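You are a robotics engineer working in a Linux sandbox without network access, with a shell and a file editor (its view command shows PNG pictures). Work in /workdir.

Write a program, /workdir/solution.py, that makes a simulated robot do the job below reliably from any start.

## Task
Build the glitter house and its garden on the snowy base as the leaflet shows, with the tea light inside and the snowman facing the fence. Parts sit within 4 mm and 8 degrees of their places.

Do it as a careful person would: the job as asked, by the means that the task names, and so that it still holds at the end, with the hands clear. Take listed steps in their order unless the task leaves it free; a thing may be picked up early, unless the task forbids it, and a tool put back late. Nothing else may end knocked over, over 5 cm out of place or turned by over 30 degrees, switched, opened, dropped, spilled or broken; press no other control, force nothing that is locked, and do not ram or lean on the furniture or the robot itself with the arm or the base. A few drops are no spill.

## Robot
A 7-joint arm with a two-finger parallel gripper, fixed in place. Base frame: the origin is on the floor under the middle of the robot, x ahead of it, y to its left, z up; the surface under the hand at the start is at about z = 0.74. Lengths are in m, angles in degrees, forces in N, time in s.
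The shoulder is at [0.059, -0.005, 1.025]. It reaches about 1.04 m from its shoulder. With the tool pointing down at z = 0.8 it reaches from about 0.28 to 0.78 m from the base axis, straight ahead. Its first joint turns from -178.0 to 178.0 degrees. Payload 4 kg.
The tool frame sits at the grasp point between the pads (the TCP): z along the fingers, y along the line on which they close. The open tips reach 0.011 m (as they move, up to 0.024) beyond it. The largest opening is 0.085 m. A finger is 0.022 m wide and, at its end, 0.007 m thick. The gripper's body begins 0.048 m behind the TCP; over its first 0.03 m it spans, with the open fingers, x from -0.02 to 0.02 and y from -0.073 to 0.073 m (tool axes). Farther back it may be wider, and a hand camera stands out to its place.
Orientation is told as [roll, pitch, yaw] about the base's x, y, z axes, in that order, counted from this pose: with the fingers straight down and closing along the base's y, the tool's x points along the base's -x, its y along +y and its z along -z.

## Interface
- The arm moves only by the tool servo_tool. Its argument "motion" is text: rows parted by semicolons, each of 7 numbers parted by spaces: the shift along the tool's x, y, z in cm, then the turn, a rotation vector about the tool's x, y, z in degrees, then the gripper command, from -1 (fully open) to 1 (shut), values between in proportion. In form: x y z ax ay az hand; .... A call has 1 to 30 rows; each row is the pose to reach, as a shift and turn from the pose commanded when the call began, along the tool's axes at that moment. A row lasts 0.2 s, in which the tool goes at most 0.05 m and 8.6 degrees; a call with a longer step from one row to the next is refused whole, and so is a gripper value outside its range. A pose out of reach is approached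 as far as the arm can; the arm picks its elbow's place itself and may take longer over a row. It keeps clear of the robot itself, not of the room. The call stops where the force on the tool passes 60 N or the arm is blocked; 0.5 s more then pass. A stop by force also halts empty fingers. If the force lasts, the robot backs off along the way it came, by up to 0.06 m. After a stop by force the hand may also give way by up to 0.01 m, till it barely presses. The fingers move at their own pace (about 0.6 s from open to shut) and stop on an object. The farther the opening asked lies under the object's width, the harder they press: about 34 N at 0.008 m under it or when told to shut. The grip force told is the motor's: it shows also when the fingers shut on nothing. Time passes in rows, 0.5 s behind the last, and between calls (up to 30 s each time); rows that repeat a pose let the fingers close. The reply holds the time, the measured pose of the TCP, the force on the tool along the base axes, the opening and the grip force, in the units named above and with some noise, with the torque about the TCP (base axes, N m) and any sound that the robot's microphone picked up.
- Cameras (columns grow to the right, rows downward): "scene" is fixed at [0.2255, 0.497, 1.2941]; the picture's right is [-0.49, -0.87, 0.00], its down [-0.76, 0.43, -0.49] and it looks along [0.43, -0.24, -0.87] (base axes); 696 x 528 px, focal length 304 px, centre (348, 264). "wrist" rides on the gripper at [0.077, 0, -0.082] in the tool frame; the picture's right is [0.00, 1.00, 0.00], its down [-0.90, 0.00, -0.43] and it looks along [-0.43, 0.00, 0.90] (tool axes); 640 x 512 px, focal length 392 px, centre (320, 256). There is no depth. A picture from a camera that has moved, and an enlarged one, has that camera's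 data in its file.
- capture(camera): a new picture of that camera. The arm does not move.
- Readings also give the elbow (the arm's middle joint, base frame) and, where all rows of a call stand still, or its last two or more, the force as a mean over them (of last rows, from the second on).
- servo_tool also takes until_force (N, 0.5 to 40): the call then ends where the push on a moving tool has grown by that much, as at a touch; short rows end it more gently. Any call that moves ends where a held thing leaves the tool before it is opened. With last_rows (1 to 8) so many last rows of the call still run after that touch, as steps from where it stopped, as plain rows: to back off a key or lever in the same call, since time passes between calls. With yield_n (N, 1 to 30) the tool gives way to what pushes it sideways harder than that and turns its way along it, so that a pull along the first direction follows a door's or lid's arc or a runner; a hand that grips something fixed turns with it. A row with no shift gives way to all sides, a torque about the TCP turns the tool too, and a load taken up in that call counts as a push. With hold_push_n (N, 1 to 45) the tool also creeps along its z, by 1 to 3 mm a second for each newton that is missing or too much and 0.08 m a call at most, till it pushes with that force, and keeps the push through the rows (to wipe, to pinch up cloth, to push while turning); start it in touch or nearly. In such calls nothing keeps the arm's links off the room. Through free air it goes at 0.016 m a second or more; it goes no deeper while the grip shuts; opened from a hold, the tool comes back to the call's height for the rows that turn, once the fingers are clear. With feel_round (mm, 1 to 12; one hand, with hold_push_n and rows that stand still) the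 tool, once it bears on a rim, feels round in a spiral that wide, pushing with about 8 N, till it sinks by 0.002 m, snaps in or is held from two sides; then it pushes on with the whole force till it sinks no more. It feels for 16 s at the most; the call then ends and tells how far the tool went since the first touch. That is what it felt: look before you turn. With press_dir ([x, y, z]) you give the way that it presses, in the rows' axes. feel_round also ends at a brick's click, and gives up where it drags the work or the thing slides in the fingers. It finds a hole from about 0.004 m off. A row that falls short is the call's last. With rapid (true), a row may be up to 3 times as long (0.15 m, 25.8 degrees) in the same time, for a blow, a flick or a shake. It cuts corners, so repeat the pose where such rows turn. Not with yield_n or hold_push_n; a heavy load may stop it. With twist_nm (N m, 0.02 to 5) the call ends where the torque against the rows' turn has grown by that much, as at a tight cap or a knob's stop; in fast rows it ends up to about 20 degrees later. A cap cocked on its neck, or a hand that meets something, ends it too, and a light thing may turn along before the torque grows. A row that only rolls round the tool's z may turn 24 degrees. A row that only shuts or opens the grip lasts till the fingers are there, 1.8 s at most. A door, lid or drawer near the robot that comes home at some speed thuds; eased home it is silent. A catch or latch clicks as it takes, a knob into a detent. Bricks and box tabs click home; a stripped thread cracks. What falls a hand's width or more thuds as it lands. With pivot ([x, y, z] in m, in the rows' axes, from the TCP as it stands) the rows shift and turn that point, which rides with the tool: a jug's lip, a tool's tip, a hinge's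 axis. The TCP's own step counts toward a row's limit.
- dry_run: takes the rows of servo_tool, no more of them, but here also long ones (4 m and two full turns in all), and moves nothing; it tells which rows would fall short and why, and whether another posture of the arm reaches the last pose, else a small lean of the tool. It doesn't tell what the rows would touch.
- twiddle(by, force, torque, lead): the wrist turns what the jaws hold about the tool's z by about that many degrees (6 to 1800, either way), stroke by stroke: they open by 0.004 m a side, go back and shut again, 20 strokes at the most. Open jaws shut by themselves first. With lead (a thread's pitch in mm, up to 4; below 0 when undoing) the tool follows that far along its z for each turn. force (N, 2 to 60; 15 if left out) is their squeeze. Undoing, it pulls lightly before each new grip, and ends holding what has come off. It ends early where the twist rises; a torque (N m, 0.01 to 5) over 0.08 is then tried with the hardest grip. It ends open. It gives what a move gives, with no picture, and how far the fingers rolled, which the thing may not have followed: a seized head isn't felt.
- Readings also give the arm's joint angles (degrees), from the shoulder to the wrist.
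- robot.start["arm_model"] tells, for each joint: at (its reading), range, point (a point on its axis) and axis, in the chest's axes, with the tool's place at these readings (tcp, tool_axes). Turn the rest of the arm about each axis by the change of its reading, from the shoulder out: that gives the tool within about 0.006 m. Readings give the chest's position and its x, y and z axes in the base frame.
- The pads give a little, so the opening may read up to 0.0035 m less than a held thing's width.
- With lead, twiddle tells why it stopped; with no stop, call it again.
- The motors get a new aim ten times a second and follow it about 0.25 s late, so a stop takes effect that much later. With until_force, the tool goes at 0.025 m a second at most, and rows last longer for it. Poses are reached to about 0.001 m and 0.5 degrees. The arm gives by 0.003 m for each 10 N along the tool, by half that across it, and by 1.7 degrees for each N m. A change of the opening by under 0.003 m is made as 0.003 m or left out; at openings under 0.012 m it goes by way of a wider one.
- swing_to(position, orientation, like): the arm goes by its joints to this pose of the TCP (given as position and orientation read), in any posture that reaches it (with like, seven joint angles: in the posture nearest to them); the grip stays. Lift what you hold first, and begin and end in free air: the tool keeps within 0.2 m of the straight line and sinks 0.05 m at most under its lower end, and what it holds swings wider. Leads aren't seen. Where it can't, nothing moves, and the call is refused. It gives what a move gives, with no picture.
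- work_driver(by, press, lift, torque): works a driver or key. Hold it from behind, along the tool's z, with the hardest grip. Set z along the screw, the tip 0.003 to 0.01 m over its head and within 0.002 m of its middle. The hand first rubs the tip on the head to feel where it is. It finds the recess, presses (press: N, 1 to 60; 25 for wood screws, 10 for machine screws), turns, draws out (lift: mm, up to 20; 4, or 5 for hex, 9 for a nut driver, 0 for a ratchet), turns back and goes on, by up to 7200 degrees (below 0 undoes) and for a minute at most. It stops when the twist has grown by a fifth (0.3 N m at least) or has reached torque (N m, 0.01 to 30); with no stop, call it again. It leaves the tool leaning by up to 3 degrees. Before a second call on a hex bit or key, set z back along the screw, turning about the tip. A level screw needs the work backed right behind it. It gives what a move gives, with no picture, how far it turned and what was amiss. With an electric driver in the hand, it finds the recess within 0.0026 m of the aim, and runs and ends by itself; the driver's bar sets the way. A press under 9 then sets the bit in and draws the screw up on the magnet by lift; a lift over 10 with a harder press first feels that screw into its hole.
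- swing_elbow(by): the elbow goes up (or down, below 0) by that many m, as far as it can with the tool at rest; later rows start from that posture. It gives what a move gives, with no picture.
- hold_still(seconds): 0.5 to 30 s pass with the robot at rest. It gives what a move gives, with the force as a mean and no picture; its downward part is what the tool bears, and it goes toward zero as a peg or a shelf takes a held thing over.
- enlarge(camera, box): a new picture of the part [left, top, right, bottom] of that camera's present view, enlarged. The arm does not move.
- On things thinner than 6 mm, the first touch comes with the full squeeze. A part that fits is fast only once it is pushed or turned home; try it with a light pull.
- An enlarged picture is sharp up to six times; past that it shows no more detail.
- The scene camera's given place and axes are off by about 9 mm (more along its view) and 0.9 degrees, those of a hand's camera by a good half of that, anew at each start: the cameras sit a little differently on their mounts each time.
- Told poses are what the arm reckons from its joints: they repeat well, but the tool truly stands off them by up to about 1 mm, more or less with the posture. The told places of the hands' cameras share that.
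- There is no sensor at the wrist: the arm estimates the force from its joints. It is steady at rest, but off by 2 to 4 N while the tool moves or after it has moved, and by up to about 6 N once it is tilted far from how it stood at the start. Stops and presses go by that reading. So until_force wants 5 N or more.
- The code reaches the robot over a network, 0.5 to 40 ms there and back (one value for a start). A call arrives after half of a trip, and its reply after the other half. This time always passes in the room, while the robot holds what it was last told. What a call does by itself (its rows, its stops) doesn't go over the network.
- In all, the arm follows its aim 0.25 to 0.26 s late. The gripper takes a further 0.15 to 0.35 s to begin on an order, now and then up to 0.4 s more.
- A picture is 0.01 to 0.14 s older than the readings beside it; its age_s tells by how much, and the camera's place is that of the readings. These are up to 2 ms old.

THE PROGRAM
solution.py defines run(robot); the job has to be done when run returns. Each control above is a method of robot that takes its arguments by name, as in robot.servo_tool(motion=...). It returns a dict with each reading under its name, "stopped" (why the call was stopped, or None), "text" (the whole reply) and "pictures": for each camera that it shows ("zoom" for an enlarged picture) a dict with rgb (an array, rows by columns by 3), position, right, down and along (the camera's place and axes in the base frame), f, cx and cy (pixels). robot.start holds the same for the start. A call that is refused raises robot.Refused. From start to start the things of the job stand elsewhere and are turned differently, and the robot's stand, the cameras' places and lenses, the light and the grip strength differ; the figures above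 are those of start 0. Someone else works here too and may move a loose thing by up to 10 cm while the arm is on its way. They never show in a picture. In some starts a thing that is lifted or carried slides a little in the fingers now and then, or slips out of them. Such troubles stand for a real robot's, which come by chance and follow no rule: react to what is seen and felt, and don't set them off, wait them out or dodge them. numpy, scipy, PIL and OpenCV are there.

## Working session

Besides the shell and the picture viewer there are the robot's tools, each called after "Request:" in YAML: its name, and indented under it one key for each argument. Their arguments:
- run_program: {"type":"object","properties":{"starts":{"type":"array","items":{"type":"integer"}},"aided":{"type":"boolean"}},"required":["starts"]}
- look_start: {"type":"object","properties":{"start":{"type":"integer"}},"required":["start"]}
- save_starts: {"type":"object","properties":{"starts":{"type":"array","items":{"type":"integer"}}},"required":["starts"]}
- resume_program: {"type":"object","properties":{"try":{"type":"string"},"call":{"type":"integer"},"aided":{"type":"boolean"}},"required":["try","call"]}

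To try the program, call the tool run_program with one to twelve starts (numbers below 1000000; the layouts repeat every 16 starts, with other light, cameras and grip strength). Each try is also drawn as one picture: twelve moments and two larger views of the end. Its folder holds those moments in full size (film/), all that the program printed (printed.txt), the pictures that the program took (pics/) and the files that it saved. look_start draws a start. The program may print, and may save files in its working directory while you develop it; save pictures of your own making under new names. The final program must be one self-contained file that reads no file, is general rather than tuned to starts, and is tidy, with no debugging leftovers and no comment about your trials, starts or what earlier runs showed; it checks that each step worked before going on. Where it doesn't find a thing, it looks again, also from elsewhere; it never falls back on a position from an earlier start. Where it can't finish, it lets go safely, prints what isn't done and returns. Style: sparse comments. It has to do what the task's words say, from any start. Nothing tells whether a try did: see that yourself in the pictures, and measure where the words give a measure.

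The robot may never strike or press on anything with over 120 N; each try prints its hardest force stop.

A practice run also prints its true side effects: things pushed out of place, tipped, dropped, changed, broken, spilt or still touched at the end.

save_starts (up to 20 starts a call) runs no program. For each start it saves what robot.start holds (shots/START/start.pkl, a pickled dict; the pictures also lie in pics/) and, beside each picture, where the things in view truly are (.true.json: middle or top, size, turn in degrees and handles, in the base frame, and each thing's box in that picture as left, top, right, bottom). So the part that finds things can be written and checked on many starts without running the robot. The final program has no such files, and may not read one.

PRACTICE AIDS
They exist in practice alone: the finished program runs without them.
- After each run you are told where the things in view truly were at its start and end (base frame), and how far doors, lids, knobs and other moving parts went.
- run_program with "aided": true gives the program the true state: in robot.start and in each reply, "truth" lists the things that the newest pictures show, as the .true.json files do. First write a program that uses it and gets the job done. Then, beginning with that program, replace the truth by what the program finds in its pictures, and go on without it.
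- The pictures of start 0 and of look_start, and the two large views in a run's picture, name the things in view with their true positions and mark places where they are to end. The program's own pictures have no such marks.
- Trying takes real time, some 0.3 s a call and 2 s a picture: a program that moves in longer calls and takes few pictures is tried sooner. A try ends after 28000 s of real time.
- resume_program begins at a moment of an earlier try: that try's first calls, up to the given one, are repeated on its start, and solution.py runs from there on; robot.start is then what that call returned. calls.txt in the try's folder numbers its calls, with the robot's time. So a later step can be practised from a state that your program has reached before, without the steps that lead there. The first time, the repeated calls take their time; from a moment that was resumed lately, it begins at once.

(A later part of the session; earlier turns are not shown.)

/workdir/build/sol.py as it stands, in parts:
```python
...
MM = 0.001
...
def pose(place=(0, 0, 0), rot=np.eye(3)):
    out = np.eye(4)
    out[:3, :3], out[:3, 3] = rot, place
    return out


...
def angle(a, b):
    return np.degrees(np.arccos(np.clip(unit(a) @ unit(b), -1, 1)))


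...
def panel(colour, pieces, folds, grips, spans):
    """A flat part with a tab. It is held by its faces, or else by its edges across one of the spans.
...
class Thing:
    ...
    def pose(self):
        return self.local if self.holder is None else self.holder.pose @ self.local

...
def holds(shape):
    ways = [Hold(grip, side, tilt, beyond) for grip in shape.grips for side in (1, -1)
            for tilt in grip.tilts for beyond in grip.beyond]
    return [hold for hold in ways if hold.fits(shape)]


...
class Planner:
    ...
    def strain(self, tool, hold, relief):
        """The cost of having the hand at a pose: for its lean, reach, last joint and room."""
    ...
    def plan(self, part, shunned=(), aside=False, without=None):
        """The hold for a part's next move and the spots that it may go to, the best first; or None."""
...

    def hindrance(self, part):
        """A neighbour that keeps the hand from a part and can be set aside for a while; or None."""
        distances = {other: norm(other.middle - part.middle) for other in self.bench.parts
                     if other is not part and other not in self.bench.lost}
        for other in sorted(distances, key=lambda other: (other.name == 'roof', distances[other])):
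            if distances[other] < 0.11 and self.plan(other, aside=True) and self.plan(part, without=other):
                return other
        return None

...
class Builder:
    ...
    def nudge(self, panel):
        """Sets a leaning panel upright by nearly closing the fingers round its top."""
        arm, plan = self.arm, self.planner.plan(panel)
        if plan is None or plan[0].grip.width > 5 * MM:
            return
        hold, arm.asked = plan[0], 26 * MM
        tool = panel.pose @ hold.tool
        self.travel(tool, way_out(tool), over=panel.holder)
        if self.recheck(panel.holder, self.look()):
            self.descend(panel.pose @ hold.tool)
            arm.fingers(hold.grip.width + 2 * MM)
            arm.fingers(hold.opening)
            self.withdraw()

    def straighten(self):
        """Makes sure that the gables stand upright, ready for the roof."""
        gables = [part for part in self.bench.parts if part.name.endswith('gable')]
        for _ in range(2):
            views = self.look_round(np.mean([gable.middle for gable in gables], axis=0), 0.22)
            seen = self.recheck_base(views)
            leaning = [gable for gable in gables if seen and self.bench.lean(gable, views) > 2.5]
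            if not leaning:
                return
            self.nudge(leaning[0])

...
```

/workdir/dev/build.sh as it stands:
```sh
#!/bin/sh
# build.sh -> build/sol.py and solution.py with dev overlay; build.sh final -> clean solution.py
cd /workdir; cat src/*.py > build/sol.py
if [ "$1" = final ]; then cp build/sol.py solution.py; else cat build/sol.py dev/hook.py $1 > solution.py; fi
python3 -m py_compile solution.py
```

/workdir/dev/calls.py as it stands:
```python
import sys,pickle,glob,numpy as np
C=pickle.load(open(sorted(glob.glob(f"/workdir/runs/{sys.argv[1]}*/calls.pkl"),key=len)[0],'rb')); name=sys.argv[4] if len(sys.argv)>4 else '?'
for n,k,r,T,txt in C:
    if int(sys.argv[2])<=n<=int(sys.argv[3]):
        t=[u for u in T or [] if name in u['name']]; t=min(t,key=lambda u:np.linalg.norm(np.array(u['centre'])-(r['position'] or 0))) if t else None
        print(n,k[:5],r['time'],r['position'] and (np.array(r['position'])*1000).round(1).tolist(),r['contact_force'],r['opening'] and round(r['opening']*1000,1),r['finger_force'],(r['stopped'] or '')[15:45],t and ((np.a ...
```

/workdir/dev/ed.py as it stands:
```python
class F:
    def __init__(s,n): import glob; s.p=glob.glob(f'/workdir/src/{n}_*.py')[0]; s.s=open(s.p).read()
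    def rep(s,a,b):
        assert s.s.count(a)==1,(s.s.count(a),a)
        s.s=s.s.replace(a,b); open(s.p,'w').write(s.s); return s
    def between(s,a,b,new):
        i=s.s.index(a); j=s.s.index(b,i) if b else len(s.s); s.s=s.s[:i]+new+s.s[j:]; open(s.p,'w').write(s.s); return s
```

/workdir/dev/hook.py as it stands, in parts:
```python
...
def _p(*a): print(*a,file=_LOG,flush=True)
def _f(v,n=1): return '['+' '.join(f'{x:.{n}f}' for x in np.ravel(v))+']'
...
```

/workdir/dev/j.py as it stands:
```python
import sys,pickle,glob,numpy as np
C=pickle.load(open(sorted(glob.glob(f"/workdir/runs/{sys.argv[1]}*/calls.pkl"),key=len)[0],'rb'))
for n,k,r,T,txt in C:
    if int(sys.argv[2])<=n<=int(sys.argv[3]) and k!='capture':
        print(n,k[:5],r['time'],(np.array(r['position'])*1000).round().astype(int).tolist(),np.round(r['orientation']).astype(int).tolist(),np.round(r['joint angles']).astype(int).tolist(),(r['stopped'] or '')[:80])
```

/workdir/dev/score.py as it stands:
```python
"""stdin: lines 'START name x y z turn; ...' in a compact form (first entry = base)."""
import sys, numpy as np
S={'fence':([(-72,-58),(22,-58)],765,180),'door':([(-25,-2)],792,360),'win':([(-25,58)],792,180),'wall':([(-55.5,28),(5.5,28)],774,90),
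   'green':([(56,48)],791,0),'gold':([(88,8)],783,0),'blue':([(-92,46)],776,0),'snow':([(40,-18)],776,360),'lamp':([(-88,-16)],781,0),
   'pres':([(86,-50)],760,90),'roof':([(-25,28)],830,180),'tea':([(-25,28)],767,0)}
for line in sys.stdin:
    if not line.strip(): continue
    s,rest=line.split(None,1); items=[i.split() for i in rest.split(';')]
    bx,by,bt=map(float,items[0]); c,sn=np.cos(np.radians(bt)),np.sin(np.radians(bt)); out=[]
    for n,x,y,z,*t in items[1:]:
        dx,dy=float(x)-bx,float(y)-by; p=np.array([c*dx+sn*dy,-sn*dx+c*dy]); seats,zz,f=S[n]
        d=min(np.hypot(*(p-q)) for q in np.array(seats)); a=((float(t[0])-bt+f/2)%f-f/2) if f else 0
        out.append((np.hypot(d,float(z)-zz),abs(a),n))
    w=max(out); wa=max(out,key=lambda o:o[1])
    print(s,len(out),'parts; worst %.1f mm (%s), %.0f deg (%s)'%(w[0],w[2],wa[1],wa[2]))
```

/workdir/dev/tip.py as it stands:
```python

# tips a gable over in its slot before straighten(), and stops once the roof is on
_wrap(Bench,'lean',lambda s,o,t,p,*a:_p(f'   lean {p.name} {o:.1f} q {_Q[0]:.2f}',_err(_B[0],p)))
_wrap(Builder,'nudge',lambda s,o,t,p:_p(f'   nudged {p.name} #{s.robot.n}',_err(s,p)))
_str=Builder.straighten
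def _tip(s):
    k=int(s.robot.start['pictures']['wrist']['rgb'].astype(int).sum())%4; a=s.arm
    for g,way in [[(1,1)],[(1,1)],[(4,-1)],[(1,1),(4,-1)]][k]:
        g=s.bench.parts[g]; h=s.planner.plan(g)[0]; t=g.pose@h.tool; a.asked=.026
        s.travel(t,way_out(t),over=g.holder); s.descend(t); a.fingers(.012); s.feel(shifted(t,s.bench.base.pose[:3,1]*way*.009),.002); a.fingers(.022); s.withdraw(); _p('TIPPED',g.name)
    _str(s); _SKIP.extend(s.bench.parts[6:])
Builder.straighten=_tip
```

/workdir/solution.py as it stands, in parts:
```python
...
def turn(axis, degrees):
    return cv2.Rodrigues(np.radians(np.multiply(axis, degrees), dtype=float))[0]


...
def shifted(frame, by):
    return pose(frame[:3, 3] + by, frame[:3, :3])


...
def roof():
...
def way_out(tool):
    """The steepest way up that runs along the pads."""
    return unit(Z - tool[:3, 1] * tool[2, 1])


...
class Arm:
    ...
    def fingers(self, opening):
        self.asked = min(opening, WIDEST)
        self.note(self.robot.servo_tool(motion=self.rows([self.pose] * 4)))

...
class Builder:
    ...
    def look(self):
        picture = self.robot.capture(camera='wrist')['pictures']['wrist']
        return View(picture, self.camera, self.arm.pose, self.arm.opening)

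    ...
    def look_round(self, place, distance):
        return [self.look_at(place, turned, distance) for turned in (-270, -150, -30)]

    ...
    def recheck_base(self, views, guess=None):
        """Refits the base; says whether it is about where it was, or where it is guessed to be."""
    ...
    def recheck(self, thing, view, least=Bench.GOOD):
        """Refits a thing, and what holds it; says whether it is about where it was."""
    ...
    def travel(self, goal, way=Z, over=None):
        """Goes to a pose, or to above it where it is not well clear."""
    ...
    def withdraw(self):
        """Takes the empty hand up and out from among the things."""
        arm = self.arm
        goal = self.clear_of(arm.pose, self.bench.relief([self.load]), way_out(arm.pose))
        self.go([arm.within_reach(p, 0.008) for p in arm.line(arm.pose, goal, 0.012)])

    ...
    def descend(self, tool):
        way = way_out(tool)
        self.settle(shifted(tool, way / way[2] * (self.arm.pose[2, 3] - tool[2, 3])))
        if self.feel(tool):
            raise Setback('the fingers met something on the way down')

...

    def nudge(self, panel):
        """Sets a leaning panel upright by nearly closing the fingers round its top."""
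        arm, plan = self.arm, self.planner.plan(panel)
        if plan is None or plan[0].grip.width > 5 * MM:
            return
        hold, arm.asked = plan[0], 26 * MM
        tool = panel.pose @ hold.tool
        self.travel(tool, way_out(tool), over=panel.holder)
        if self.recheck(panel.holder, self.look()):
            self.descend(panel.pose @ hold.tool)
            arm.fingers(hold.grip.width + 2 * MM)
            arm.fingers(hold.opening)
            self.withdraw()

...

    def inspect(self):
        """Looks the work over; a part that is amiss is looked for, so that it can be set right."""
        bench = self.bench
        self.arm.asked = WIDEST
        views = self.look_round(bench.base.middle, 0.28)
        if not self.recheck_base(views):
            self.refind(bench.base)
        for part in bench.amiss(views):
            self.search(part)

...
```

```bash
cd /workdir/dev && grep -n -B6 -A3 "met something" ../runs/034_start271/dev.txt | cut -c1-130 | head -30; n=$(grep -B3 "met something" ../runs/034_start271/dev.txt | grep -o "#[0-9]* touch" | tail -1 | tr -dc 0-9); echo $n; python3 calls.py 034_start271 $((n-6)) $((n+4)) window | cut -c1-170; python3 j.py 034_start271 $((n-4)) $((n+2))
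```

```text
1 swing 4.7 [528.4, 470.3, 1013.2] [-0.2, -1.0, -0.8] 85.3 0.0  ([456, 678, 792], 0, 0.091) 
2 captu None None None None None  ([456, 678, 792], 0, 0.091) 
3 servo 7.7 [197.0, 511.2, 1049.7] [-0.5, -1.1, 0.3] 85.3 0.0  ([456, 678, 792], 0, 0.091) 
4 captu None None None None None  ([456, 678, 792], 0, 0.091) 
1 swing 4.7 [528, 470, 1013] [5, 1, 19] [38, 58, -27, 20, 18, 102, 150] 
```

```bash
cd /workdir/dev && grep -n -A14 "^door gable" ../runs/034_start271/dev.txt | cut -c1-130 | head -24
```

```text
29:door gable #115 t=208 q 0.84 lean 10  to seat [-0.5 0.5 0.1] yaw -0.1 tilt 0.0/0
30-   close True q 0.86 59.0/64.1/64.0 18.4N [0.6 0.5 -0.9] yaw -0.1 tilt 0.0/0
31-   load #123 s 0.94/0.95 moved [0.2 -0.2 0.3] [0.2 -0.2 0.1] err [0.1 0.4 0.2] yaw -0.1 tilt 0.5/1
32-   load #127 s 0.93/0.93 moved [0.0 -0.1 -0.1] [0.0 -0.1 0.0] err [0.1 0.5 -0.5] yaw -0.1 tilt 0.1/0
33-   load #130 s 0.84/0.84 moved [-0.1 -0.0 -0.0] [-0.0 0.0 0.0] err [-0.2 0.9 0.0] yaw -0.2 tilt 0.2/0
34-   in #130 lean 10 off 0.4 0.2
35-   sits True q 0.71 [-0.4 0.5 0.1] yaw -0.2 tilt 0.0/0
36-      #138 touch F [0.8 -1.4 3.6]
37-roof #143 t=263 q 0.96 lean 10  to seat [-0.6 0.2 -0.4] yaw -0.1 tilt 0.0/0
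38-   close True q 0.86 11.0/16.8/16.0 20.8N [-0.6 0.8 -0.4] yaw -0.1 tilt 0.0/0
39-   load #153 s 0.92/0.92 moved [-0.1 -0.5 -3.1] [-0.3 -0.2 0.1] err [0.1 -0.2 -0.8] yaw -0.3 tilt 0.4/0
40-   load #156 s 0.91/0.91 moved [-0.1 -0.1 -0.4] [-0.0 -0.1 -0.0] err [-0.4 -0.6 -1.4] yaw -0.3 tilt 0.1/0
41-   load #160 s 0.93/0.93 moved [-0.2 0.0 0.1] [0.0 0.1 0.0] err [0.1 0.3 -1.1] yaw -0.3 tilt 0.1/0
42-   in #160 lean 10 off 0.7 0.2
43-   sits True q 0.89 [0.3 0.2 -0.4] yaw -0.2 tilt 0.0/0
```

```bash
cd /workdir/dev && python3 - <<'E'
from ed import F
F('f').rep('''    def hindrance(self, part):''','''    def pinch(self, panel):
        """The best hold on the faces of a panel where it stands; or None."""
        relief = self.bench.relief([panel])
        costs = {hold: hold.cost + self.strain(panel.pose @ hold.tool, hold, relief)
                 for hold in holds(panel.shape) if hold.grip.width < 5 * MM}
        return min((hold for hold in costs if costs[hold] < np.inf), key=costs.get, default=None)

    def hindrance(self, part):''')
g=F('g')
g.rep('''        arm, plan = self.arm, self.planner.plan(panel)
        if plan is None or plan[0].grip.width > 5 * MM:
            return
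        hold, arm.asked = plan[0], 26 * MM
        tool = panel.pose @ hold.tool
''','''        arm, hold = self.arm, self.planner.pinch(panel)
        if hold is None:
            return
        tool, arm.asked = panel.pose @ hold.tool, 26 * MM
''').rep('''if part.name.endswith('gable')]
        for _ in range(2):''','''if part.name.endswith('gable')]
        for _ in range(3):''')
s=open('tip.py').read().replace("h=s.planner.plan(g)[0];","h=s.planner.pinch(g); _p('PINCH',_f(h.grip.centre*1000,0),round(angle((g.pose@h.tool)[:3,2],-Z)));").replace("[[(1,1)],[(1,1)],[(4,-1)],[(1,1),(4,-1)]][k]","[(1,1),(4,-1)]")
open('tip.py','w').write(s)
E
cd .. && dev/build.sh dev/tip.py
```

```text
(no output)
```

Request:
run_program:
  starts: [271,266,267,274]
  aided: true

```text
start 271: the program ran to its end; ended at 247 s after 137 calls; force stops 0; side effects: none; picture: runs/035_start271/film.png
truly, at the start (base frame, m): snowy base middle [0.561, 0.477, 0.749], turned -38.0 degrees; picket fence middle [0.29, 0.518, 0.765], turned -46.0 degrees; picket fence middle [0.324, 0.55, 0.765], turned -46.0 degrees; low wall middle [0.357, 0.582, 0.774], turned -46.0 degrees; low wall middle [0.39, 0.614, 0.774], turned -46.0 degrees; door gable middle [0.423, 0.646, 0.792], turned -46.0 degrees; window gable middle [0.456, 0.678, 0.792], turned -46.0 degrees; battery tea light middle [0.591, 0.276, 0.76], turned 132.0 degrees; green tree middle [0.745, 0.387, 0.785], turned -78.0 degrees; gold tree middle [0.677, 0.321, 0.777], turned 82.0 degrees; blue tree middle [0.667, 0.242, 0.77], turned -151.0 degrees; snowman figure middle [0.479, 0.272, 0.77], turned 15.0 degrees; model lamp post middle [0.431, 0.434, 0.775], turned 118.0 degrees; tiny present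 middle [0.469, 0.346, 0.754], turned 153.0 degrees; red roof middle [0.628, 0.147, 0.774], turned 61.0 degrees; white snowman panel middle [0.78, 0.031, 0.793], turned -45.0 degrees
truly, at the end (base frame, m): snowy base middle [0.561, 0.477, 0.749], turned -38.0 degrees; picket fence middle [0.29, 0.518, 0.765], turned -46.0 degrees; picket fence middle [0.323, 0.55, 0.765], turned -46.0 degrees; low wall middle [0.582, 0.496, 0.774], turned -129.0 degrees; low wall middle [0.534, 0.533, 0.775], turned -128.0 degrees; door gable middle [0.54, 0.491, 0.792], turned -38.0 degrees; window gable middle [0.577, 0.538, 0.792], turned -38.0 degrees; battery tea light middle [0.559, 0.514, 0.766], turned 156.0 degrees; green tree middle [0.745, 0.387, 0.785], turned -78.0 degrees; snowman figure middle [0.479, 0.272, 0.77], turned 15.0 degrees; model lamp post middle [0.431, 0.434, 0.775], turned 118.0 degrees; tiny present middle [0.469, 0.346, 0.754], turned 153.0 degrees; red roof middle [0.628, 0.147, 0.774], turned 61.0 degrees; glitter house leaflet middle [0.717, 0.633, 0.873], turned -48.0 degrees; wall stand middle [0.373, 0.598, 0.749], turned -46.0 degrees
Stopped: 'NoneType' object has no attribute 'grip'
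Not in place: roof, blue tree, gold tree, green tree, present, snowman, lamp post, fence, fence

start 266: the program ran to its end; ended at 412 s after 227 calls; force stops 0; side effects: none; picture: runs/035_start266/film.png
truly, at the start (base frame, m): snowy base middle [0.334, 0.512, 0.749], turned -43.0 degrees; picket fence middle [0.071, 0.598, 0.765], turned -48.0 degrees; picket fence middle [0.105, 0.628, 0.765], turned -48.0 degrees; low wall middle [0.139, 0.659, 0.774], turned -48.0 degrees; low wall middle [0.174, 0.69, 0.774], turned -48.0 degrees; door gable middle [0.208, 0.72, 0.792], turned -48.0 degrees; window gable middle [0.242, 0.751, 0.792], turned -48.0 degrees; battery tea light middle [0.505, 0.441, 0.76], turned -121.0 degrees; green tree middle [0.45, 0.37, 0.785], turned -168.0 degrees; gold tree middle [0.461, 0.545, 0.777], turned -136.0 degrees; blue tree middle [0.275, 0.383, 0.77], turned 150.0 degrees; snowman figure middle [0.32, 0.343, 0.77], turned 108.0 degrees; model lamp post middle [0.256, 0.326, 0.775], turned -47.0 degrees; tiny present middle [0.486, 0.214, 0.754], turned -110.0 degrees; red roof middle [0.654, 0.46, 0.774], turned 124.0 degrees; white snowman panel middle [0.568, 0.101, 0.793], turned -45.0 degrees
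truly, at the end (base frame, m): snowy base middle [0.334, 0.512, 0.749], turned -43.0 degrees; picket fence middle [0.071, 0.598, 0.765], turned -48.0 degrees; picket fence middle [0.105, 0.628, 0.765], turned -48.0 degrees; low wall middle [0.357, 0.528, 0.774], turned -133.0 degrees; door gable middle [0.314, 0.527, 0.792], turned -43.0 degrees; green tree middle [0.45, 0.37, 0.785], turned -168.0 degrees; gold tree middle [0.461, 0.545, 0.777], turned -136.0 degrees; blue tree middle [0.275, 0.383, 0.77], turned 150.0 degrees; snowman figure middle [0.32, 0.343, 0.77], turned 108.0 degrees; model lamp post middle [0.256, 0.326, 0.775], turned -47.0 degrees; tiny present middle [0.486, 0.214, 0.754], turned -110.0 degrees; red roof middle [0.335, 0.55, 0.83], turned 137.0 degrees; glitter house leaflet middle [0.495, 0.707, 0.873], turned -42.0 degrees; wall stand middle [0.156, 0.674, 0.749], turned -48.0 degrees
The house and its garden are built.

start 267: the program ran to its end; ended at 415 s after 230 calls; force stops 0; side effects: none; picture: runs/035_start267/film.png
truly, at the start (base frame, m): snowy base middle [0.505, 0.473, 0.749], turned -29.0 degrees; picket fence middle [0.233, 0.531, 0.765], turned -48.0 degrees; picket fence middle [0.267, 0.562, 0.765], turned -48.0 degrees; low wall middle [0.301, 0.593, 0.774], turned -48.0 degrees; low wall middle [0.335, 0.624, 0.774], turned -48.0 degrees; door gable middle [0.369, 0.655, 0.792], turned -48.0 degrees; window gable middle [0.403, 0.686, 0.792], turned -48.0 degrees; battery tea light middle [0.423, 0.295, 0.76], turned 154.0 degrees; green tree middle [0.694, 0.193, 0.785], turned -164.0 degrees; gold tree middle [0.598, 0.183, 0.777], turned -114.0 degrees; blue tree middle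 [0.522, 0.182, 0.77], turned -46.0 degrees; snowman figure middle [0.498, 0.235, 0.77], turned -165.0 degrees; model lamp post middle [0.391, 0.368, 0.775], turned -7.0 degrees; tiny present middle [0.582, 0.099, 0.754], turned 81.0 degrees; red roof middle [0.718, 0.336, 0.774], turned -51.0 degrees; wall stand middle [0.318, 0.608, 0.749], turned -48.0 degrees
truly, at the end (base frame, m): snowy base middle [0.505, 0.473, 0.749], turned -29.0 degrees; picket fence middle [0.233, 0.531, 0.765], turned -48.0 degrees; picket fence middle [0.267, 0.562, 0.765], turned -48.0 degrees; door gable middle [0.482, 0.483, 0.792], turned -29.0 degrees; gold tree middle [0.598, 0.183, 0.777], turned -114.0 degrees; snowman figure middle [0.498, 0.235, 0.77], turned -165.0 degrees; model lamp post middle [0.391, 0.368, 0.775], turned -7.0 degrees; tiny present middle [0.582, 0.099, 0.754], turned 81.0 degrees; red roof middle [0.497, 0.51, 0.83], turned -29.0 degrees; glitter house leaflet middle [0.678, 0.614, 0.873], turned -44.0 degrees; wall stand middle [0.317, 0.608, 0.749], turned -48.0 degrees
The house and its garden are built.

start 274: the program ran to its end; ended at 411 s after 230 calls; force stops 0; side effects: none; picture: runs/035_start274/film.png
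truly, at the start (base frame, m): snowy base middle [0.472, 0.418, 0.749], turned 140.0 degrees; picket fence middle [0.218, 0.471, 0.765], turned -45.0 degrees; picket fence middle [0.251, 0.504, 0.765], turned -45.0 degrees; low wall middle [0.283, 0.537, 0.774], turned -45.0 degrees; low wall middle [0.315, 0.569, 0.774], turned -45.0 degrees; door gable middle [0.347, 0.602, 0.792], turned -45.0 degrees; window gable middle [0.38, 0.635, 0.792], turned -45.0 degrees; battery tea light middle [0.34, 0.298, 0.76], turned -68.0 degrees; green tree middle [0.613, 0.334, 0.785], turned -9.0 degrees; gold tree middle [0.427, 0.285, 0.777], turned 113.0 degrees; blue tree middle [0.503, 0.14, 0.77], turned -19.0 degrees; snowman figure middle [0.438, 0.228, 0.77], turned 130.0 degrees; model lamp post middle [0.538, 0.201, 0.775], turned 115.0 degrees; tiny present middle [0.26, 0.407, 0.754], turned -23.0 degrees; red roof middle [0.753, 0.297, 0.774], turned -63.0 degrees; wall stand middle [0.299, 0.553, 0.749], turned -45.0 degrees
truly, at the end (base frame, m): snowy base middle [0.473, 0.417, 0.749], turned 141.0 degrees; picket fence middle [0.218, 0.47, 0.765], turned -45.0 degrees; picket fence middle [0.25, 0.503, 0.765], turned -45.0 degrees; low wall middle [0.451, 0.398, 0.774], turned -129.0 degrees; green tree middle [0.613, 0.334, 0.785], turned -9.0 degrees; gold tree middle [0.427, 0.285, 0.777], turned 113.0 degrees; blue tree middle [0.503, 0.14, 0.77], turned -19.0 degrees; snowman figure middle [0.438, 0.228, 0.77], turned 130.0 degrees; model lamp post middle [0.538, 0.201, 0.775], turned 115.0 degrees; tiny present middle [0.26, 0.407, 0.754], turned -23.0 degrees; red roof middle [0.476, 0.38, 0.83], turned -39.0 degrees; glitter house leaflet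 middle [0.617, 0.61, 0.873], turned -44.0 degrees; wall stand middle [0.298, 0.552, 0.749], turned -45.0 degrees
The house and its garden are built.
```

```bash
cd /workdir/runs && for d in 035*; do echo == $d; sed -n '/PINCH/,$p' $d/dev.txt | grep -v "load #\|close \|TIPPED\|find \|^roof\|  in #" | sed 's/\[[^]]*\] yaw [-0-9.]* //' | cut -c1-100 | head -20; done
```

```text
== 035_start266
PINCH [0 0 74] 0
PINCH [0 0 82] 0
   lean window gable 3.9 q 0.76 tilt 0.0/4
   lean door gable 3.9 q 0.75 tilt 0.0/4
   nudged window gable #164 tilt 0.0/0
   lean window gable 0.2 q 0.80 tilt 0.0/0
   lean door gable 4.0 q 0.72 tilt 0.0/4
   nudged door gable #181 tilt 0.0/0
   lean window gable 0.2 q 0.80 tilt 0.0/0
   lean door gable 0.3 q 0.69 tilt 0.0/0
   sits True q 0.92 tilt 0.0/0
inspected #225
end #227 sim 412s real 386s cpu 55s
== 035_start267
PINCH [0 0 74] 10
PINCH [0 0 82] 0
   lean window gable 5.2 q 0.79 tilt 0.0/5
   lean door gable 4.2 q 0.64 tilt 0.0/4
   nudged window gable #164 tilt 0.0/1
   lean window gable 1.2 q 0.74 tilt 0.0/1
   lean door gable 4.0 q 0.58 tilt 0.0/4
   nudged door gable #179 tilt 0.0/3
   lean window gable 0.9 q 0.76 tilt 0.0/0
   lean door gable 3.0 q 0.56 tilt 0.0/3
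   nudged door gable #195 tilt 0.0/1
   sits True q 0.91 tilt 0.0/0
inspected #228
end #230 sim 414s real 385s cpu 56s
== 035_start271
== 035_start274
PINCH [0 0 74] 0
PINCH [0 0 82] 0
   lean window gable 4.7 q 0.76 tilt 0.0/5
   lean door gable 4.2 q 0.79 tilt 0.0/4
   nudged window gable #171 tilt 0.0/1
   lean window gable 0.8 q 0.66 tilt 0.0/1
   lean door gable 4.3 q 0.77 tilt 0.0/4
   nudged door gable #187 tilt 0.0/0
   lean window gable 0.9 q 0.66 tilt 0.0/0
   lean door gable 0.5 q 0.76 tilt 0.0/0
   sits True q 0.92 tilt 0.0/0
inspected #228
end #230 sim 411s real 381s cpu 56s
```

```bash
cd /workdir/dev && python3 - <<'E'
from ed import F
F('f').between('    def pinch(self, panel):','    def hindrance','''    def straddle(self, panel):
        """The best tool pose, in a standing panel's frame, that has its top between the pads; or None."""
        relief, best = self.bench.relief([panel]), (np.inf, None)
        for hold in holds(panel.shape):
            for lean in (0, 10, -10) if hold.grip.width < 5 * MM else ():
                tool = pose(hold.grip.centre, turn(X, lean)) @ shifted(hold.tool, -hold.grip.centre)
                cost = hold.cost + abs(lean) / 5 + self.strain(panel.pose @ tool, hold, relief)
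                best = min(best, (cost, tool), key=lambda way: way[0])
        return best[1]

''')
g=F('g')
g.between('    def nudge(self, panel):','    def inspect','''    def nudge(self, panel, tool):
        """Sets a leaning panel upright by nearly closing the fingers round its top."""
        arm = self.arm
        arm.asked = 26 * MM
        self.travel(panel.pose @ tool, way_out(panel.pose @ tool), over=panel.holder)
        if self.recheck(panel.holder, self.look()):
            self.descend(panel.pose @ tool)
            arm.fingers(5 * MM)
            arm.fingers(16 * MM)
            self.withdraw()

    def straighten(self):
        """Makes sure that the gables stand upright, ready for the roof."""
        gables = [part for part in self.bench.parts if part.name.endswith('gable')]
        for _ in range(3):
            views = self.look_round(np.mean([gable.middle for gable in gables], axis=0), 0.22)
            leaning = self.recheck_base(views) and [gable for gable in gables if self.bench.lean(gable, views) > 2.5]
            if not leaning:
                return
            for gable in leaning:
                tool = self.planner.straddle(gable)
                if tool is not None:
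                    self.nudge(gable, tool)

''')
s=open('tip.py').read().replace("h=s.planner.pinch(g); _p('PINCH',_f(h.grip.centre*1000,0),round(angle((g.pose@h.tool)[:3,2],-Z))); t=g.pose@h.tool;","h=s.planner.straddle(g); _p('PINCH',_f(h[:3,3]*1000,0),_f(h[:3,2],2)); t=g.pose@h;").replace("lambda s,o,t,p:","lambda s,o,t,p,*a:")
open('tip.py','w').write(s)
E
cd .. && dev/build.sh dev/tip.py && tail -8 solution.py | cut -c1-200
```

```text
_str=Builder.straighten
def _tip(s):
    k=int(s.robot.start['pictures']['wrist']['rgb'].astype(int).sum())%4; a=s.arm
    for g,way in [(1,1),(4,-1)]:
        g=s.bench.parts[g]; h=s.planner.straddle(g); _p('PINCH',_f(h[:3,3]*1000,0),_f(h[:3,2],2)); t=g.pose@h; a.asked=.026
        s.travel(t,way_out(t),over=g.holder); s.descend(t); a.fingers(.012); s.feel(shifted(t,s.bench.base.pose[:3,1]*way*.009),.002); a.fingers(.022); s.withdraw(); _p('TIPPED',g.name)
    _str(s); _SKIP.extend(s.bench.parts[6:])
Builder.straighten=_tip
```

Request:
run_program:
  starts: [271,287,267]
  aided: true

```text
start 271: the program ran to its end; ended at 401 s after 224 calls; force stops 0; side effects: none; picture: runs/036_start271/film.png
truly, at the start (base frame, m): snowy base middle [0.561, 0.477, 0.749], turned -38.0 degrees; picket fence middle [0.29, 0.518, 0.765], turned -46.0 degrees; picket fence middle [0.324, 0.55, 0.765], turned -46.0 degrees; low wall middle [0.357, 0.582, 0.774], turned -46.0 degrees; low wall middle [0.39, 0.614, 0.774], turned -46.0 degrees; door gable middle [0.423, 0.646, 0.792], turned -46.0 degrees; window gable middle [0.456, 0.678, 0.792], turned -46.0 degrees; battery tea light middle [0.591, 0.276, 0.76], turned 132.0 degrees; green tree middle [0.745, 0.387, 0.785], turned -78.0 degrees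; gold tree middle [0.677, 0.321, 0.777], turned 82.0 degrees; blue tree middle [0.667, 0.242, 0.77], turned -151.0 degrees; snowman figure middle [0.479, 0.272, 0.77], turned 15.0 degrees; model lamp post middle [0.431, 0.434, 0.775], turned 118.0 degrees; tiny present middle [0.469, 0.346, 0.754], turned 153.0 degrees; red roof middle [0.628, 0.147, 0.774], turned 61.0 degrees; white snowman panel middle [0.78, 0.031, 0.793], turned -45.0 degrees
truly, at the end (base frame, m): snowy base middle [0.558, 0.477, 0.749], turned -38.0 degrees; picket fence middle [0.29, 0.518, 0.765], turned -46.0 degrees; picket fence middle [0.323, 0.55, 0.765], turned -46.0 degrees; door gable middle [0.537, 0.491, 0.792], turned -38.0 degrees; gold tree middle [0.677, 0.321, 0.777], turned 82.0 degrees; blue tree middle [0.667, 0.242, 0.77], turned -151.0 degrees; snowman figure middle [0.479, 0.272, 0.77], turned 15.0 degrees; model lamp post middle [0.431, 0.434, 0.775], turned 118.0 degrees; tiny present middle [0.469, 0.346, 0.754], turned 153.0 degrees; red roof middle [0.556, 0.516, 0.83], turned 141.0 degrees; glitter house leaflet middle [0.717, 0.633, 0.873], turned -48.0 degrees; wall stand middle [0.373, 0.598, 0.749], turned -46.0 degrees
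The house and its garden are built.

start 287: the program ran to its end; ended at 442 s after 236 calls; force stops 0; side effects: none; picture: runs/036_start287/film.png
truly, at the start (base frame, m): snowy base middle [0.561, 0.477, 0.749], turned -38.0 degrees; picket fence middle [0.29, 0.518, 0.765], turned -46.0 degrees; picket fence middle [0.324, 0.55, 0.765], turned -46.0 degrees; low wall middle [0.357, 0.582, 0.774], turned -46.0 degrees; low wall middle [0.39, 0.614, 0.774], turned -46.0 degrees; door gable middle [0.423, 0.646, 0.792], turned -46.0 degrees; window gable middle [0.456, 0.678, 0.792], turned -46.0 degrees; battery tea light middle [0.591, 0.276, 0.76], turned 132.0 degrees; green tree middle [0.745, 0.387, 0.785], turned -78.0 degrees; gold tree middle [0.677, 0.321, 0.777], turned 82.0 degrees; blue tree middle [0.667, 0.242, 0.77], turned -151.0 degrees; snowman figure middle [0.479, 0.272, 0.77], turned 15.0 degrees; model lamp post middle [0.431, 0.434, 0.775], turned 118.0 degrees; tiny present middle [0.469, 0.346, 0.754], turned 153.0 degrees; red roof middle [0.628, 0.147, 0.774], turned 61.0 degrees; wall stand middle [0.373, 0.598, 0.749], turned -46.0 degrees
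truly, at the end (base frame, m): snowy base middle [0.561, 0.477, 0.749], turned -38.0 degrees; picket fence middle [0.29, 0.518, 0.765], turned -47.0 degrees; picket fence middle [0.324, 0.55, 0.765], turned -47.0 degrees; low wall middle [0.535, 0.534, 0.774], turned -128.0 degrees; door gable middle [0.54, 0.491, 0.792], turned -38.0 degrees; green tree middle [0.745, 0.387, 0.785], turned -78.0 degrees; gold tree middle [0.677, 0.321, 0.777], turned 82.0 degrees; blue tree middle [0.667, 0.242, 0.77], turned -151.0 degrees; snowman figure middle [0.479, 0.272, 0.77], turned 15.0 degrees; model lamp post middle [0.431, 0.434, 0.775], turned 118.0 degrees; tiny present middle [0.469, 0.346, 0.754], turned 153.0 degrees; red roof middle [0.559, 0.515, 0.83], turned 142.0 degrees; glitter house leaflet middle [0.717, 0.633, 0.873], turned -48.0 degrees; wall stand middle [0.374, 0.597, 0.749], turned -47.0 degrees
The house and its garden are built.

start 267: the program ran to its end; ended at 381 s after 218 calls; force stops 0; side effects: none; picture: runs/036_start267/film.png
truly, at the start (base frame, m): snowy base middle [0.505, 0.473, 0.749], turned -29.0 degrees; picket fence middle [0.233, 0.531, 0.765], turned -48.0 degrees; picket fence middle [0.267, 0.562, 0.765], turned -48.0 degrees; low wall middle [0.301, 0.593, 0.774], turned -48.0 degrees; low wall middle [0.335, 0.624, 0.774], turned -48.0 degrees; door gable middle [0.369, 0.655, 0.792], turned -48.0 degrees; window gable middle [0.403, 0.686, 0.792], turned -48.0 degrees; battery tea light middle [0.423, 0.295, 0.76], turned 154.0 degrees; green tree middle [0.694, 0.193, 0.785], turned -164.0 degrees; gold tree middle [0.598, 0.183, 0.777], turned -114.0 degrees; blue tree middle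 [0.522, 0.182, 0.77], turned -46.0 degrees; snowman figure middle [0.498, 0.235, 0.77], turned -165.0 degrees; model lamp post middle [0.391, 0.368, 0.775], turned -7.0 degrees; tiny present middle [0.582, 0.099, 0.754], turned 81.0 degrees; red roof middle [0.718, 0.336, 0.774], turned -51.0 degrees; wall stand middle [0.318, 0.608, 0.749], turned -48.0 degrees
truly, at the end (base frame, m): snowy base middle [0.506, 0.473, 0.749], turned -29.0 degrees; picket fence middle [0.233, 0.531, 0.765], turned -48.0 degrees; picket fence middle [0.267, 0.562, 0.765], turned -48.0 degrees; door gable middle [0.482, 0.484, 0.792], turned -29.0 degrees; gold tree middle [0.598, 0.183, 0.777], turned -114.0 degrees; snowman figure middle [0.498, 0.235, 0.77], turned -165.0 degrees; model lamp post middle [0.391, 0.368, 0.775], turned -7.0 degrees; tiny present middle [0.582, 0.099, 0.754], turned 81.0 degrees; red roof middle [0.497, 0.51, 0.83], turned -30.0 degrees; glitter house leaflet middle [0.678, 0.614, 0.873], turned -44.0 degrees; wall stand middle [0.318, 0.608, 0.749], turned -48.0 degrees
The house and its garden are built.
```

```bash
cd /workdir/runs && for d in 036*; do echo == $d; sed -n '/PINCH/,$p' $d/dev.txt | grep -v "load #\|close \|TIPPED\|find \|^roof\|  in #" | sed 's/\[[^]]*\] yaw [-0-9.]* //' | cut -c1-100 | head -20; done
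```

```text
== 036_start267
PINCH [-3 0 90] [0.17 0.00 -0.98]
PINCH [-0 0 98] [0.00 0.00 -1.00]
   lean window gable 5.1 q 0.80 tilt 0.0/5
   lean door gable 4.2 q 0.63 tilt 0.0/4
   nudged window gable #168 tilt 0.0/1
   nudged door gable #176 tilt 0.0/0
   lean window gable 0.7 q 0.81 tilt 0.0/1
   lean door gable 0.6 q 0.65 tilt 0.0/0
   sits True q 0.91 tilt 0.0/0
inspected #216
end #218 sim 381s real 315s cpu 49s
== 036_start271
PINCH [-0 -3 90] [0.00 0.17 -0.98]
PINCH [-0 0 98] [0.00 0.00 -1.00]
   lean window gable 4.9 q 0.80 tilt 0.0/5
   lean door gable 3.4 q 0.68 tilt 0.0/3
   nudged window gable #172 tilt 0.0/1
   nudged door gable #179 tilt 0.0/0
   lean window gable 0.4 q 0.71 tilt 0.0/1
   lean door gable 0.3 q 0.74 tilt 0.0/0
   sits True q 0.90 tilt 0.0/0
inspected #222
end #224 sim 401s real 353s cpu 49s
== 036_start287
PINCH [-0 -3 90] [0.00 0.17 -0.98]
PINCH [-0 0 98] [0.00 0.00 -1.00]
   lean window gable 4.7 q 0.79 tilt 0.0/5
   lean door gable 4.1 q 0.68 tilt 0.0/4
   nudged window gable #164 tilt 0.0/0
   nudged door gable #171 tilt 0.0/0
   lean window gable 0.3 q 0.79 tilt 0.0/0
   lean door gable 0.5 q 0.72 tilt 0.0/0
   confirm fails roof #184 0.00
   search #202 cpu 2 q 0.94 at [319 -222 34] tilt 0.0/0
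   sits True q 0.91 tilt 0.0/0
inspected #234
end #236 sim 442s real 361s cpu 51s
```

```bash
cd /workdir && dev/build.sh final && cp solution.py dev/final_3.py && awk 'length>120' solution.py | wc -l && grep -c "truth\|_p(\|pickle" solution.py; md5sum solution.py
```

```text
0
0
c76dc9f82ebf0e7face1b56ed3088218  solution.py
```

Request:
run_program:
  starts: [322,323,324,325,326,327]

```text
start 322: the program ran to its end; ended at 652 s after 381 calls; force stops 0; side effects: none; picture: runs/037_start322/film.png
truly, at the start (base frame, m): snowy base middle [0.472, 0.418, 0.749], turned 140.0 degrees; picket fence middle [0.218, 0.471, 0.765], turned -45.0 degrees; picket fence middle [0.251, 0.504, 0.765], turned -45.0 degrees; low wall middle [0.283, 0.537, 0.774], turned -45.0 degrees; low wall middle [0.315, 0.569, 0.774], turned -45.0 degrees; door gable middle [0.347, 0.602, 0.792], turned -45.0 degrees; window gable middle [0.38, 0.635, 0.792], turned -45.0 degrees; battery tea light middle [0.34, 0.298, 0.76], turned -68.0 degrees; green tree middle [0.613, 0.334, 0.785], turned -9.0 degrees; gold tree middle [0.427, 0.285, 0.777], turned 113.0 degrees; blue tree middle [0.503, 0.14, 0.77], turned -19.0 degrees; snowman figure middle [0.438, 0.228, 0.77], turned 130.0 degrees; model lamp post middle [0.538, 0.201, 0.775], turned 115.0 degrees; tiny present middle [0.26, 0.407, 0.754], turned -23.0 degrees; red roof middle [0.753, 0.297, 0.774], turned -63.0 degrees; white snowman panel middle [0.674, -0.004, 0.793], turned -45.0 degrees
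truly, at the end (base frame, m): snowy base middle [0.473, 0.419, 0.749], turned 140.0 degrees; picket fence middle [0.493, 0.478, 0.765], turned 140.0 degrees; picket fence middle [0.566, 0.418, 0.765], turned 140.0 degrees; low wall middle [0.451, 0.401, 0.774], turned -130.0 degrees; window gable middle [0.455, 0.359, 0.792], turned 140.0 degrees; green tree middle [0.399, 0.418, 0.791], turned -64.0 degrees; gold tree middle [0.4, 0.47, 0.783], turned 150.0 degrees; blue tree middle [0.514, 0.325, 0.776], turned 1.0 degrees; snowman figure middle [0.454, 0.459, 0.776], turned 138.0 degrees; model lamp post middle [0.551, 0.376, 0.781], turned 135.0 degrees; tiny present middle [0.439, 0.512, 0.76], turned 51.0 degrees; red roof middle [0.475, 0.382, 0.83], turned -40.0 degrees; glitter house leaflet middle [0.617, 0.61, 0.873], turned -44.0 degrees; wall stand middle [0.299, 0.553, 0.749], turned -44.0 degrees
The house and its garden are built.

start 323: the program ran to its end; ended at 812 s after 438 calls; force stops 0; side effects: none; picture: runs/037_start323/film.png
truly, at the start (base frame, m): snowy base middle [0.518, 0.397, 0.749], turned -43.0 degrees; picket fence middle [0.277, 0.4, 0.765], turned -39.0 degrees; picket fence middle [0.306, 0.436, 0.765], turned -39.0 degrees; low wall middle [0.335, 0.471, 0.774], turned -39.0 degrees; low wall middle [0.364, 0.507, 0.774], turned -39.0 degrees; door gable middle [0.394, 0.543, 0.792], turned -39.0 degrees; window gable middle [0.423, 0.578, 0.792], turned -39.0 degrees; battery tea light middle [0.351, 0.289, 0.76], turned -79.0 degrees; green tree middle [0.574, 0.088, 0.785], turned 111.0 degrees; gold tree middle [0.579, 0.005, 0.777], turned 110.0 degrees; blue tree middle [0.518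, 0.188, 0.77], turned 165.0 degrees; snowman figure middle [0.515, 0.105, 0.77], turned 144.0 degrees; model lamp post middle [0.623, 0.052, 0.775], turned -88.0 degrees; tiny present middle [0.857, 0.269, 0.754], turned -133.0 degrees; red roof middle [0.66, 0.242, 0.774], turned -150.0 degrees; white snowman panel middle [0.71, -0.04, 0.793], turned -45.0 degrees
truly, at the end (base frame, m): snowy base middle [0.518, 0.397, 0.749], turned -43.0 degrees; picket fence middle [0.495, 0.339, 0.765], turned -43.0 degrees; picket fence middle [0.427, 0.403, 0.765], turned -43.0 degrees; door gable middle [0.499, 0.413, 0.792], turned -43.0 degrees; green tree middle [0.592, 0.394, 0.791], turned 144.0 degrees; gold tree middle [0.589, 0.343, 0.783], turned 67.0 degrees; blue tree middle [0.482, 0.494, 0.776], turned 123.0 degrees; snowman figure middle [0.535, 0.357, 0.776], turned -43.0 degrees; model lamp post middle [0.443, 0.445, 0.781], turned -130.0 degrees; tiny present middle [0.548, 0.302, 0.76], turned 137.0 degrees; red roof middle [0.518, 0.434, 0.83], turned -42.0 degrees; glitter house leaflet middle [0.68, 0.538, 0.873], turned -42.0 degrees; wall stand middle [0.35, 0.489, 0.749], turned -39.0 degrees
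The house and its garden are built.

start 324: the program ran to its end; ended at 621 s after 379 calls; force stops 0; side effects: none; picture: runs/037_start324/film.png
truly, at the start (base frame, m): snowy base middle [0.436, 0.406, 0.749], turned -47.0 degrees; picket fence middle [0.161, 0.463, 0.765], turned -58.0 degrees; picket fence middle [0.2, 0.487, 0.765], turned -58.0 degrees; low wall middle [0.239, 0.511, 0.774], turned -58.0 degrees; low wall middle [0.278, 0.536, 0.774], turned -58.0 degrees; door gable middle [0.317, 0.56, 0.792], turned -58.0 degrees; window gable middle [0.356, 0.585, 0.792], turned -58.0 degrees; battery tea light middle [0.5, 0.225, 0.76], turned -117.0 degrees; green tree middle [0.552, 0.292, 0.785], turned 155.0 degrees; gold tree middle [0.646, 0.383, 0.777], turned 43.0 degrees; blue tree middle [0.313, 0.29, 0.77], turned 110.0 degrees; snowman figure middle [0.594, 0.152, 0.77], turned 65.0 degrees; model lamp post middle [0.257, 0.378, 0.775], turned 73.0 degrees; tiny present middle [0.547, 0.094, 0.754], turned -47.0 degrees; red roof middle [0.754, 0.295, 0.774], turned 114.0 degrees; wall stand middle [0.259, 0.524, 0.749], turned -58.0 degrees
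truly, at the end (base frame, m): snowy base middle [0.436, 0.405, 0.749], turned -47.0 degrees; picket fence middle [0.409, 0.35, 0.765], turned -47.0 degrees; picket fence middle [0.344, 0.418, 0.765], turned -46.0 degrees; door gable middle [0.417, 0.422, 0.793], turned -47.0 degrees; green tree middle [0.509, 0.398, 0.791], turned 169.0 degrees; gold tree middle [0.502, 0.347, 0.783], turned 12.0 degrees; blue tree middle [0.406, 0.504, 0.776], turned 63.0 degrees; snowman figure middle [0.45, 0.364, 0.776], turned -48.0 degrees; model lamp post middle [0.363, 0.458, 0.781], turned 26.0 degrees; tiny present middle [0.459, 0.309, 0.76], turned -47.0 degrees; red roof middle [0.439, 0.443, 0.83], turned 134.0 degrees; wall stand middle [0.255, 0.522, 0.749], turned -58.0 degrees; glitter house leaflet middle [0.636, 0.59, 0.873], turned -45.0 degrees
The house and its garden are built.

start 325: the program ran to its end; ended at 632 s after 373 calls; force stops 0; side effects: none; picture: runs/037_start325/film.png
truly, at the start (base frame, m): snowy base middle [0.479, 0.466, 0.749], turned -44.0 degrees; picket fence middle [0.237, 0.511, 0.765], turned -49.0 degrees; picket fence middle [0.271, 0.542, 0.765], turned -49.0 degrees; low wall middle [0.306, 0.572, 0.774], turned -49.0 degrees; low wall middle [0.341, 0.602, 0.774], turned -49.0 degrees; door gable middle [0.375, 0.633, 0.792], turned -49.0 degrees; window gable middle [0.41, 0.663, 0.792], turned -49.0 degrees; battery tea light middle [0.541, 0.305, 0.76], turned 130.0 degrees; green tree middle [0.516, 0.24, 0.785], turned 63.0 degrees; gold tree middle [0.429, 0.31, 0.777], turned 31.0 degrees; blue tree middle [0.751, 0.28, 0.77], turned 170.0 degrees; snowman figure middle [0.336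, 0.411, 0.77], turned 123.0 degrees; model lamp post middle [0.621, 0.274, 0.775], turned 98.0 degrees; tiny present middle [0.596, 0.088, 0.754], turned 55.0 degrees; red roof middle [0.681, 0.359, 0.774], turned 34.0 degrees; wall stand middle [0.323, 0.587, 0.749], turned -49.0 degrees
truly, at the end (base frame, m): snowy base middle [0.479, 0.467, 0.749], turned -44.0 degrees; picket fence middle [0.455, 0.41, 0.765], turned -44.0 degrees; picket fence middle [0.387, 0.475, 0.765], turned -45.0 degrees; door gable middle [0.461, 0.483, 0.793], turned -44.0 degrees; green tree middle [0.554, 0.462, 0.791], turned 80.0 degrees; gold tree middle [0.548, 0.412, 0.783], turned -13.0 degrees; blue tree middle [0.445, 0.564, 0.776], turned -70.0 degrees; snowman figure middle [0.496, 0.426, 0.776], turned -45.0 degrees; model lamp post middle [0.405, 0.516, 0.781], turned 55.0 degrees; tiny present middle [0.507, 0.371, 0.76], turned 136.0 degrees; red roof middle [0.481, 0.504, 0.83], turned 137.0 degrees; glitter house leaflet middle [0.667, 0.625, 0.873], turned -45.0 degrees; wall stand middle [0.324, 0.588, 0.749], turned -49.0 degrees
The house and its garden are built.

start 326: the program ran to its end; ended at 637 s after 373 calls; force stops 0; side effects: none; picture: runs/037_start326/film.png
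truly, at the start (base frame, m): snowy base middle [0.488, 0.464, 0.749], turned -31.0 degrees; picket fence middle [0.208, 0.558, 0.765], turned -40.0 degrees; picket fence middle [0.237, 0.593, 0.765], turned -40.0 degrees; low wall middle [0.267, 0.629, 0.774], turned -40.0 degrees; low wall middle [0.296, 0.664, 0.774], turned -40.0 degrees; door gable middle [0.326, 0.7, 0.792], turned -40.0 degrees; window gable middle [0.355, 0.735, 0.792], turned -40.0 degrees; battery tea light middle [0.481, 0.261, 0.76], turned -158.0 degrees; green tree middle [0.339, 0.378, 0.785], turned -80.0 degrees; gold tree middle [0.691, 0.236, 0.777], turned -91.0 degrees; blue tree middle [0.237, 0.45, 0.77], turned 47.0 degrees; snowman figure middle [0.586, 0.247, 0.77], turned 115.0 degrees; model lamp post middle [0.418, 0.323, 0.775], turned 32.0 degrees; tiny present middle [0.575, 0.317, 0.754], turned -148.0 degrees; red roof middle [0.684, 0.365, 0.774], turned -47.0 degrees; white snowman panel middle [0.674, 0.066, 0.793], turned -45.0 degrees
truly, at the end (base frame, m): snowy base middle [0.489, 0.464, 0.749], turned -31.0 degrees; picket fence middle [0.478, 0.403, 0.765], turned -31.0 degrees; picket fence middle [0.397, 0.451, 0.765], turned -31.0 degrees; door gable middle [0.466, 0.475, 0.793], turned -31.0 degrees; green tree middle [0.561, 0.477, 0.791], turned -125.0 degrees; gold tree middle [0.568, 0.426, 0.783], turned 104.0 degrees; blue tree middle [0.433, 0.551, 0.776], turned 17.0 degrees; snowman figure middle [0.514, 0.428, 0.776], turned -32.0 degrees; model lamp post middle [0.405, 0.496, 0.781], turned 2.0 degrees; tiny present middle [0.537, 0.377, 0.76], turned 149.0 degrees; red roof middle [0.481, 0.501, 0.83], turned -31.0 degrees; glitter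 house leaflet middle [0.659, 0.615, 0.873], turned -47.0 degrees; wall stand middle [0.281, 0.647, 0.749], turned -40.0 degrees
The house and its garden are built.

start 327: the program ran to its end; ended at 636 s after 376 calls; force stops 0; side effects: none; picture: runs/037_start327/film.png
truly, at the start (base frame, m): snowy base middle [0.435, 0.452, 0.749], turned -30.0 degrees; picket fence middle [0.151, 0.533, 0.765], turned -58.0 degrees; picket fence middle [0.19, 0.558, 0.765], turned -58.0 degrees; low wall middle [0.229, 0.582, 0.774], turned -58.0 degrees; low wall middle [0.268, 0.606, 0.774], turned -58.0 degrees; door gable middle [0.307, 0.631, 0.792], turned -58.0 degrees; window gable middle [0.346, 0.655, 0.792], turned -58.0 degrees; battery tea light middle [0.363, 0.262, 0.76], turned -88.0 degrees; green tree middle [0.614, 0.378, 0.785], turned 36.0 degrees; gold tree middle [0.496, 0.154, 0.777], turned -83.0 degrees; blue tree middle [0.654, 0.311, 0.77], turned 34.0 degrees; snowman figure middle [0.53, 0.242, 0.77], turned -48.0 degrees; model lamp post middle [0.571, 0.111, 0.775], turned 8.0 degrees; tiny present middle [0.483, 0.272, 0.754], turned -14.0 degrees; red roof middle [0.744, 0.368, 0.774], turned 141.0 degrees; wall stand middle [0.249, 0.594, 0.749], turned -58.0 degrees
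truly, at the end (base frame, m): snowy base middle [0.435, 0.453, 0.749], turned -30.0 degrees; picket fence middle [0.425, 0.392, 0.765], turned -30.0 degrees; picket fence middle [0.344, 0.439, 0.765], turned -30.0 degrees; low wall middle [0.401, 0.505, 0.774], turned -120.0 degrees; door gable middle [0.413, 0.464, 0.792], turned -30.0 degrees; green tree middle [0.508, 0.467, 0.791], turned 52.0 degrees; gold tree middle [0.515, 0.416, 0.783], turned -113.0 degrees; blue tree middle [0.378, 0.539, 0.776], turned 4.0 degrees; snowman figure middle [0.461, 0.417, 0.776], turned -32.0 degrees; model lamp post middle [0.351, 0.483, 0.781], turned -157.0 degrees; tiny present middle [0.484, 0.367, 0.76], turned 60.0 degrees; red roof middle [0.428, 0.49, 0.83], turned 150.0 degrees; glitter house leaflet middle [0.586, 0.63, 0.873], turned -46.0 degrees; wall stand middle [0.249, 0.594, 0.749], turned -58.0 degrees
The house and its garden are built.
```

```bash
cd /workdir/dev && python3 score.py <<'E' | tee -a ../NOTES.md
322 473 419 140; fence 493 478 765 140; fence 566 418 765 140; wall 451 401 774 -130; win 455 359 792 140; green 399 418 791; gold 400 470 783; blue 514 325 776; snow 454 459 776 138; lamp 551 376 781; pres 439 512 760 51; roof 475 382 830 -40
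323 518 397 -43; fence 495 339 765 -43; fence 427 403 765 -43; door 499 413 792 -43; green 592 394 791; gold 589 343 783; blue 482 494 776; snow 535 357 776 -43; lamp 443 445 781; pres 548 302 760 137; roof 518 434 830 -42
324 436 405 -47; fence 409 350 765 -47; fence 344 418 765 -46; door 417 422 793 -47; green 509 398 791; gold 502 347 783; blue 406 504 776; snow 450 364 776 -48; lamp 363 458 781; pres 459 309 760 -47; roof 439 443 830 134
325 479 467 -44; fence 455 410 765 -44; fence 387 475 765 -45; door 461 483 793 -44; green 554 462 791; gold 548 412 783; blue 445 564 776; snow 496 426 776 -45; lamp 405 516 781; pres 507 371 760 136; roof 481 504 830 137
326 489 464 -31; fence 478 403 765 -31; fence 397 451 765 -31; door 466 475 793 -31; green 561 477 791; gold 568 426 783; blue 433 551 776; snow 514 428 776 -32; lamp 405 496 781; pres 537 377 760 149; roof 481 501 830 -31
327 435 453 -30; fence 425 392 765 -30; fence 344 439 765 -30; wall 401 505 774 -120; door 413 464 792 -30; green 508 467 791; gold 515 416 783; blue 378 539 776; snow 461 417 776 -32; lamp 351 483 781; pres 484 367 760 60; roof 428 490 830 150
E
```

```text
322 11 parts; worst 1.3 mm (lamp), 2 deg (snow)
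323 10 parts; worst 1.4 mm (fence), 1 deg (roof)
324 10 parts; worst 1.4 mm (lamp), 1 deg (fence)
325 10 parts; worst 1.7 mm (door), 1 deg (fence)
326 10 parts; worst 1.1 mm (door), 1 deg (snow)
327 11 parts; worst 0.7 mm (roof), 2 deg (snow)
```

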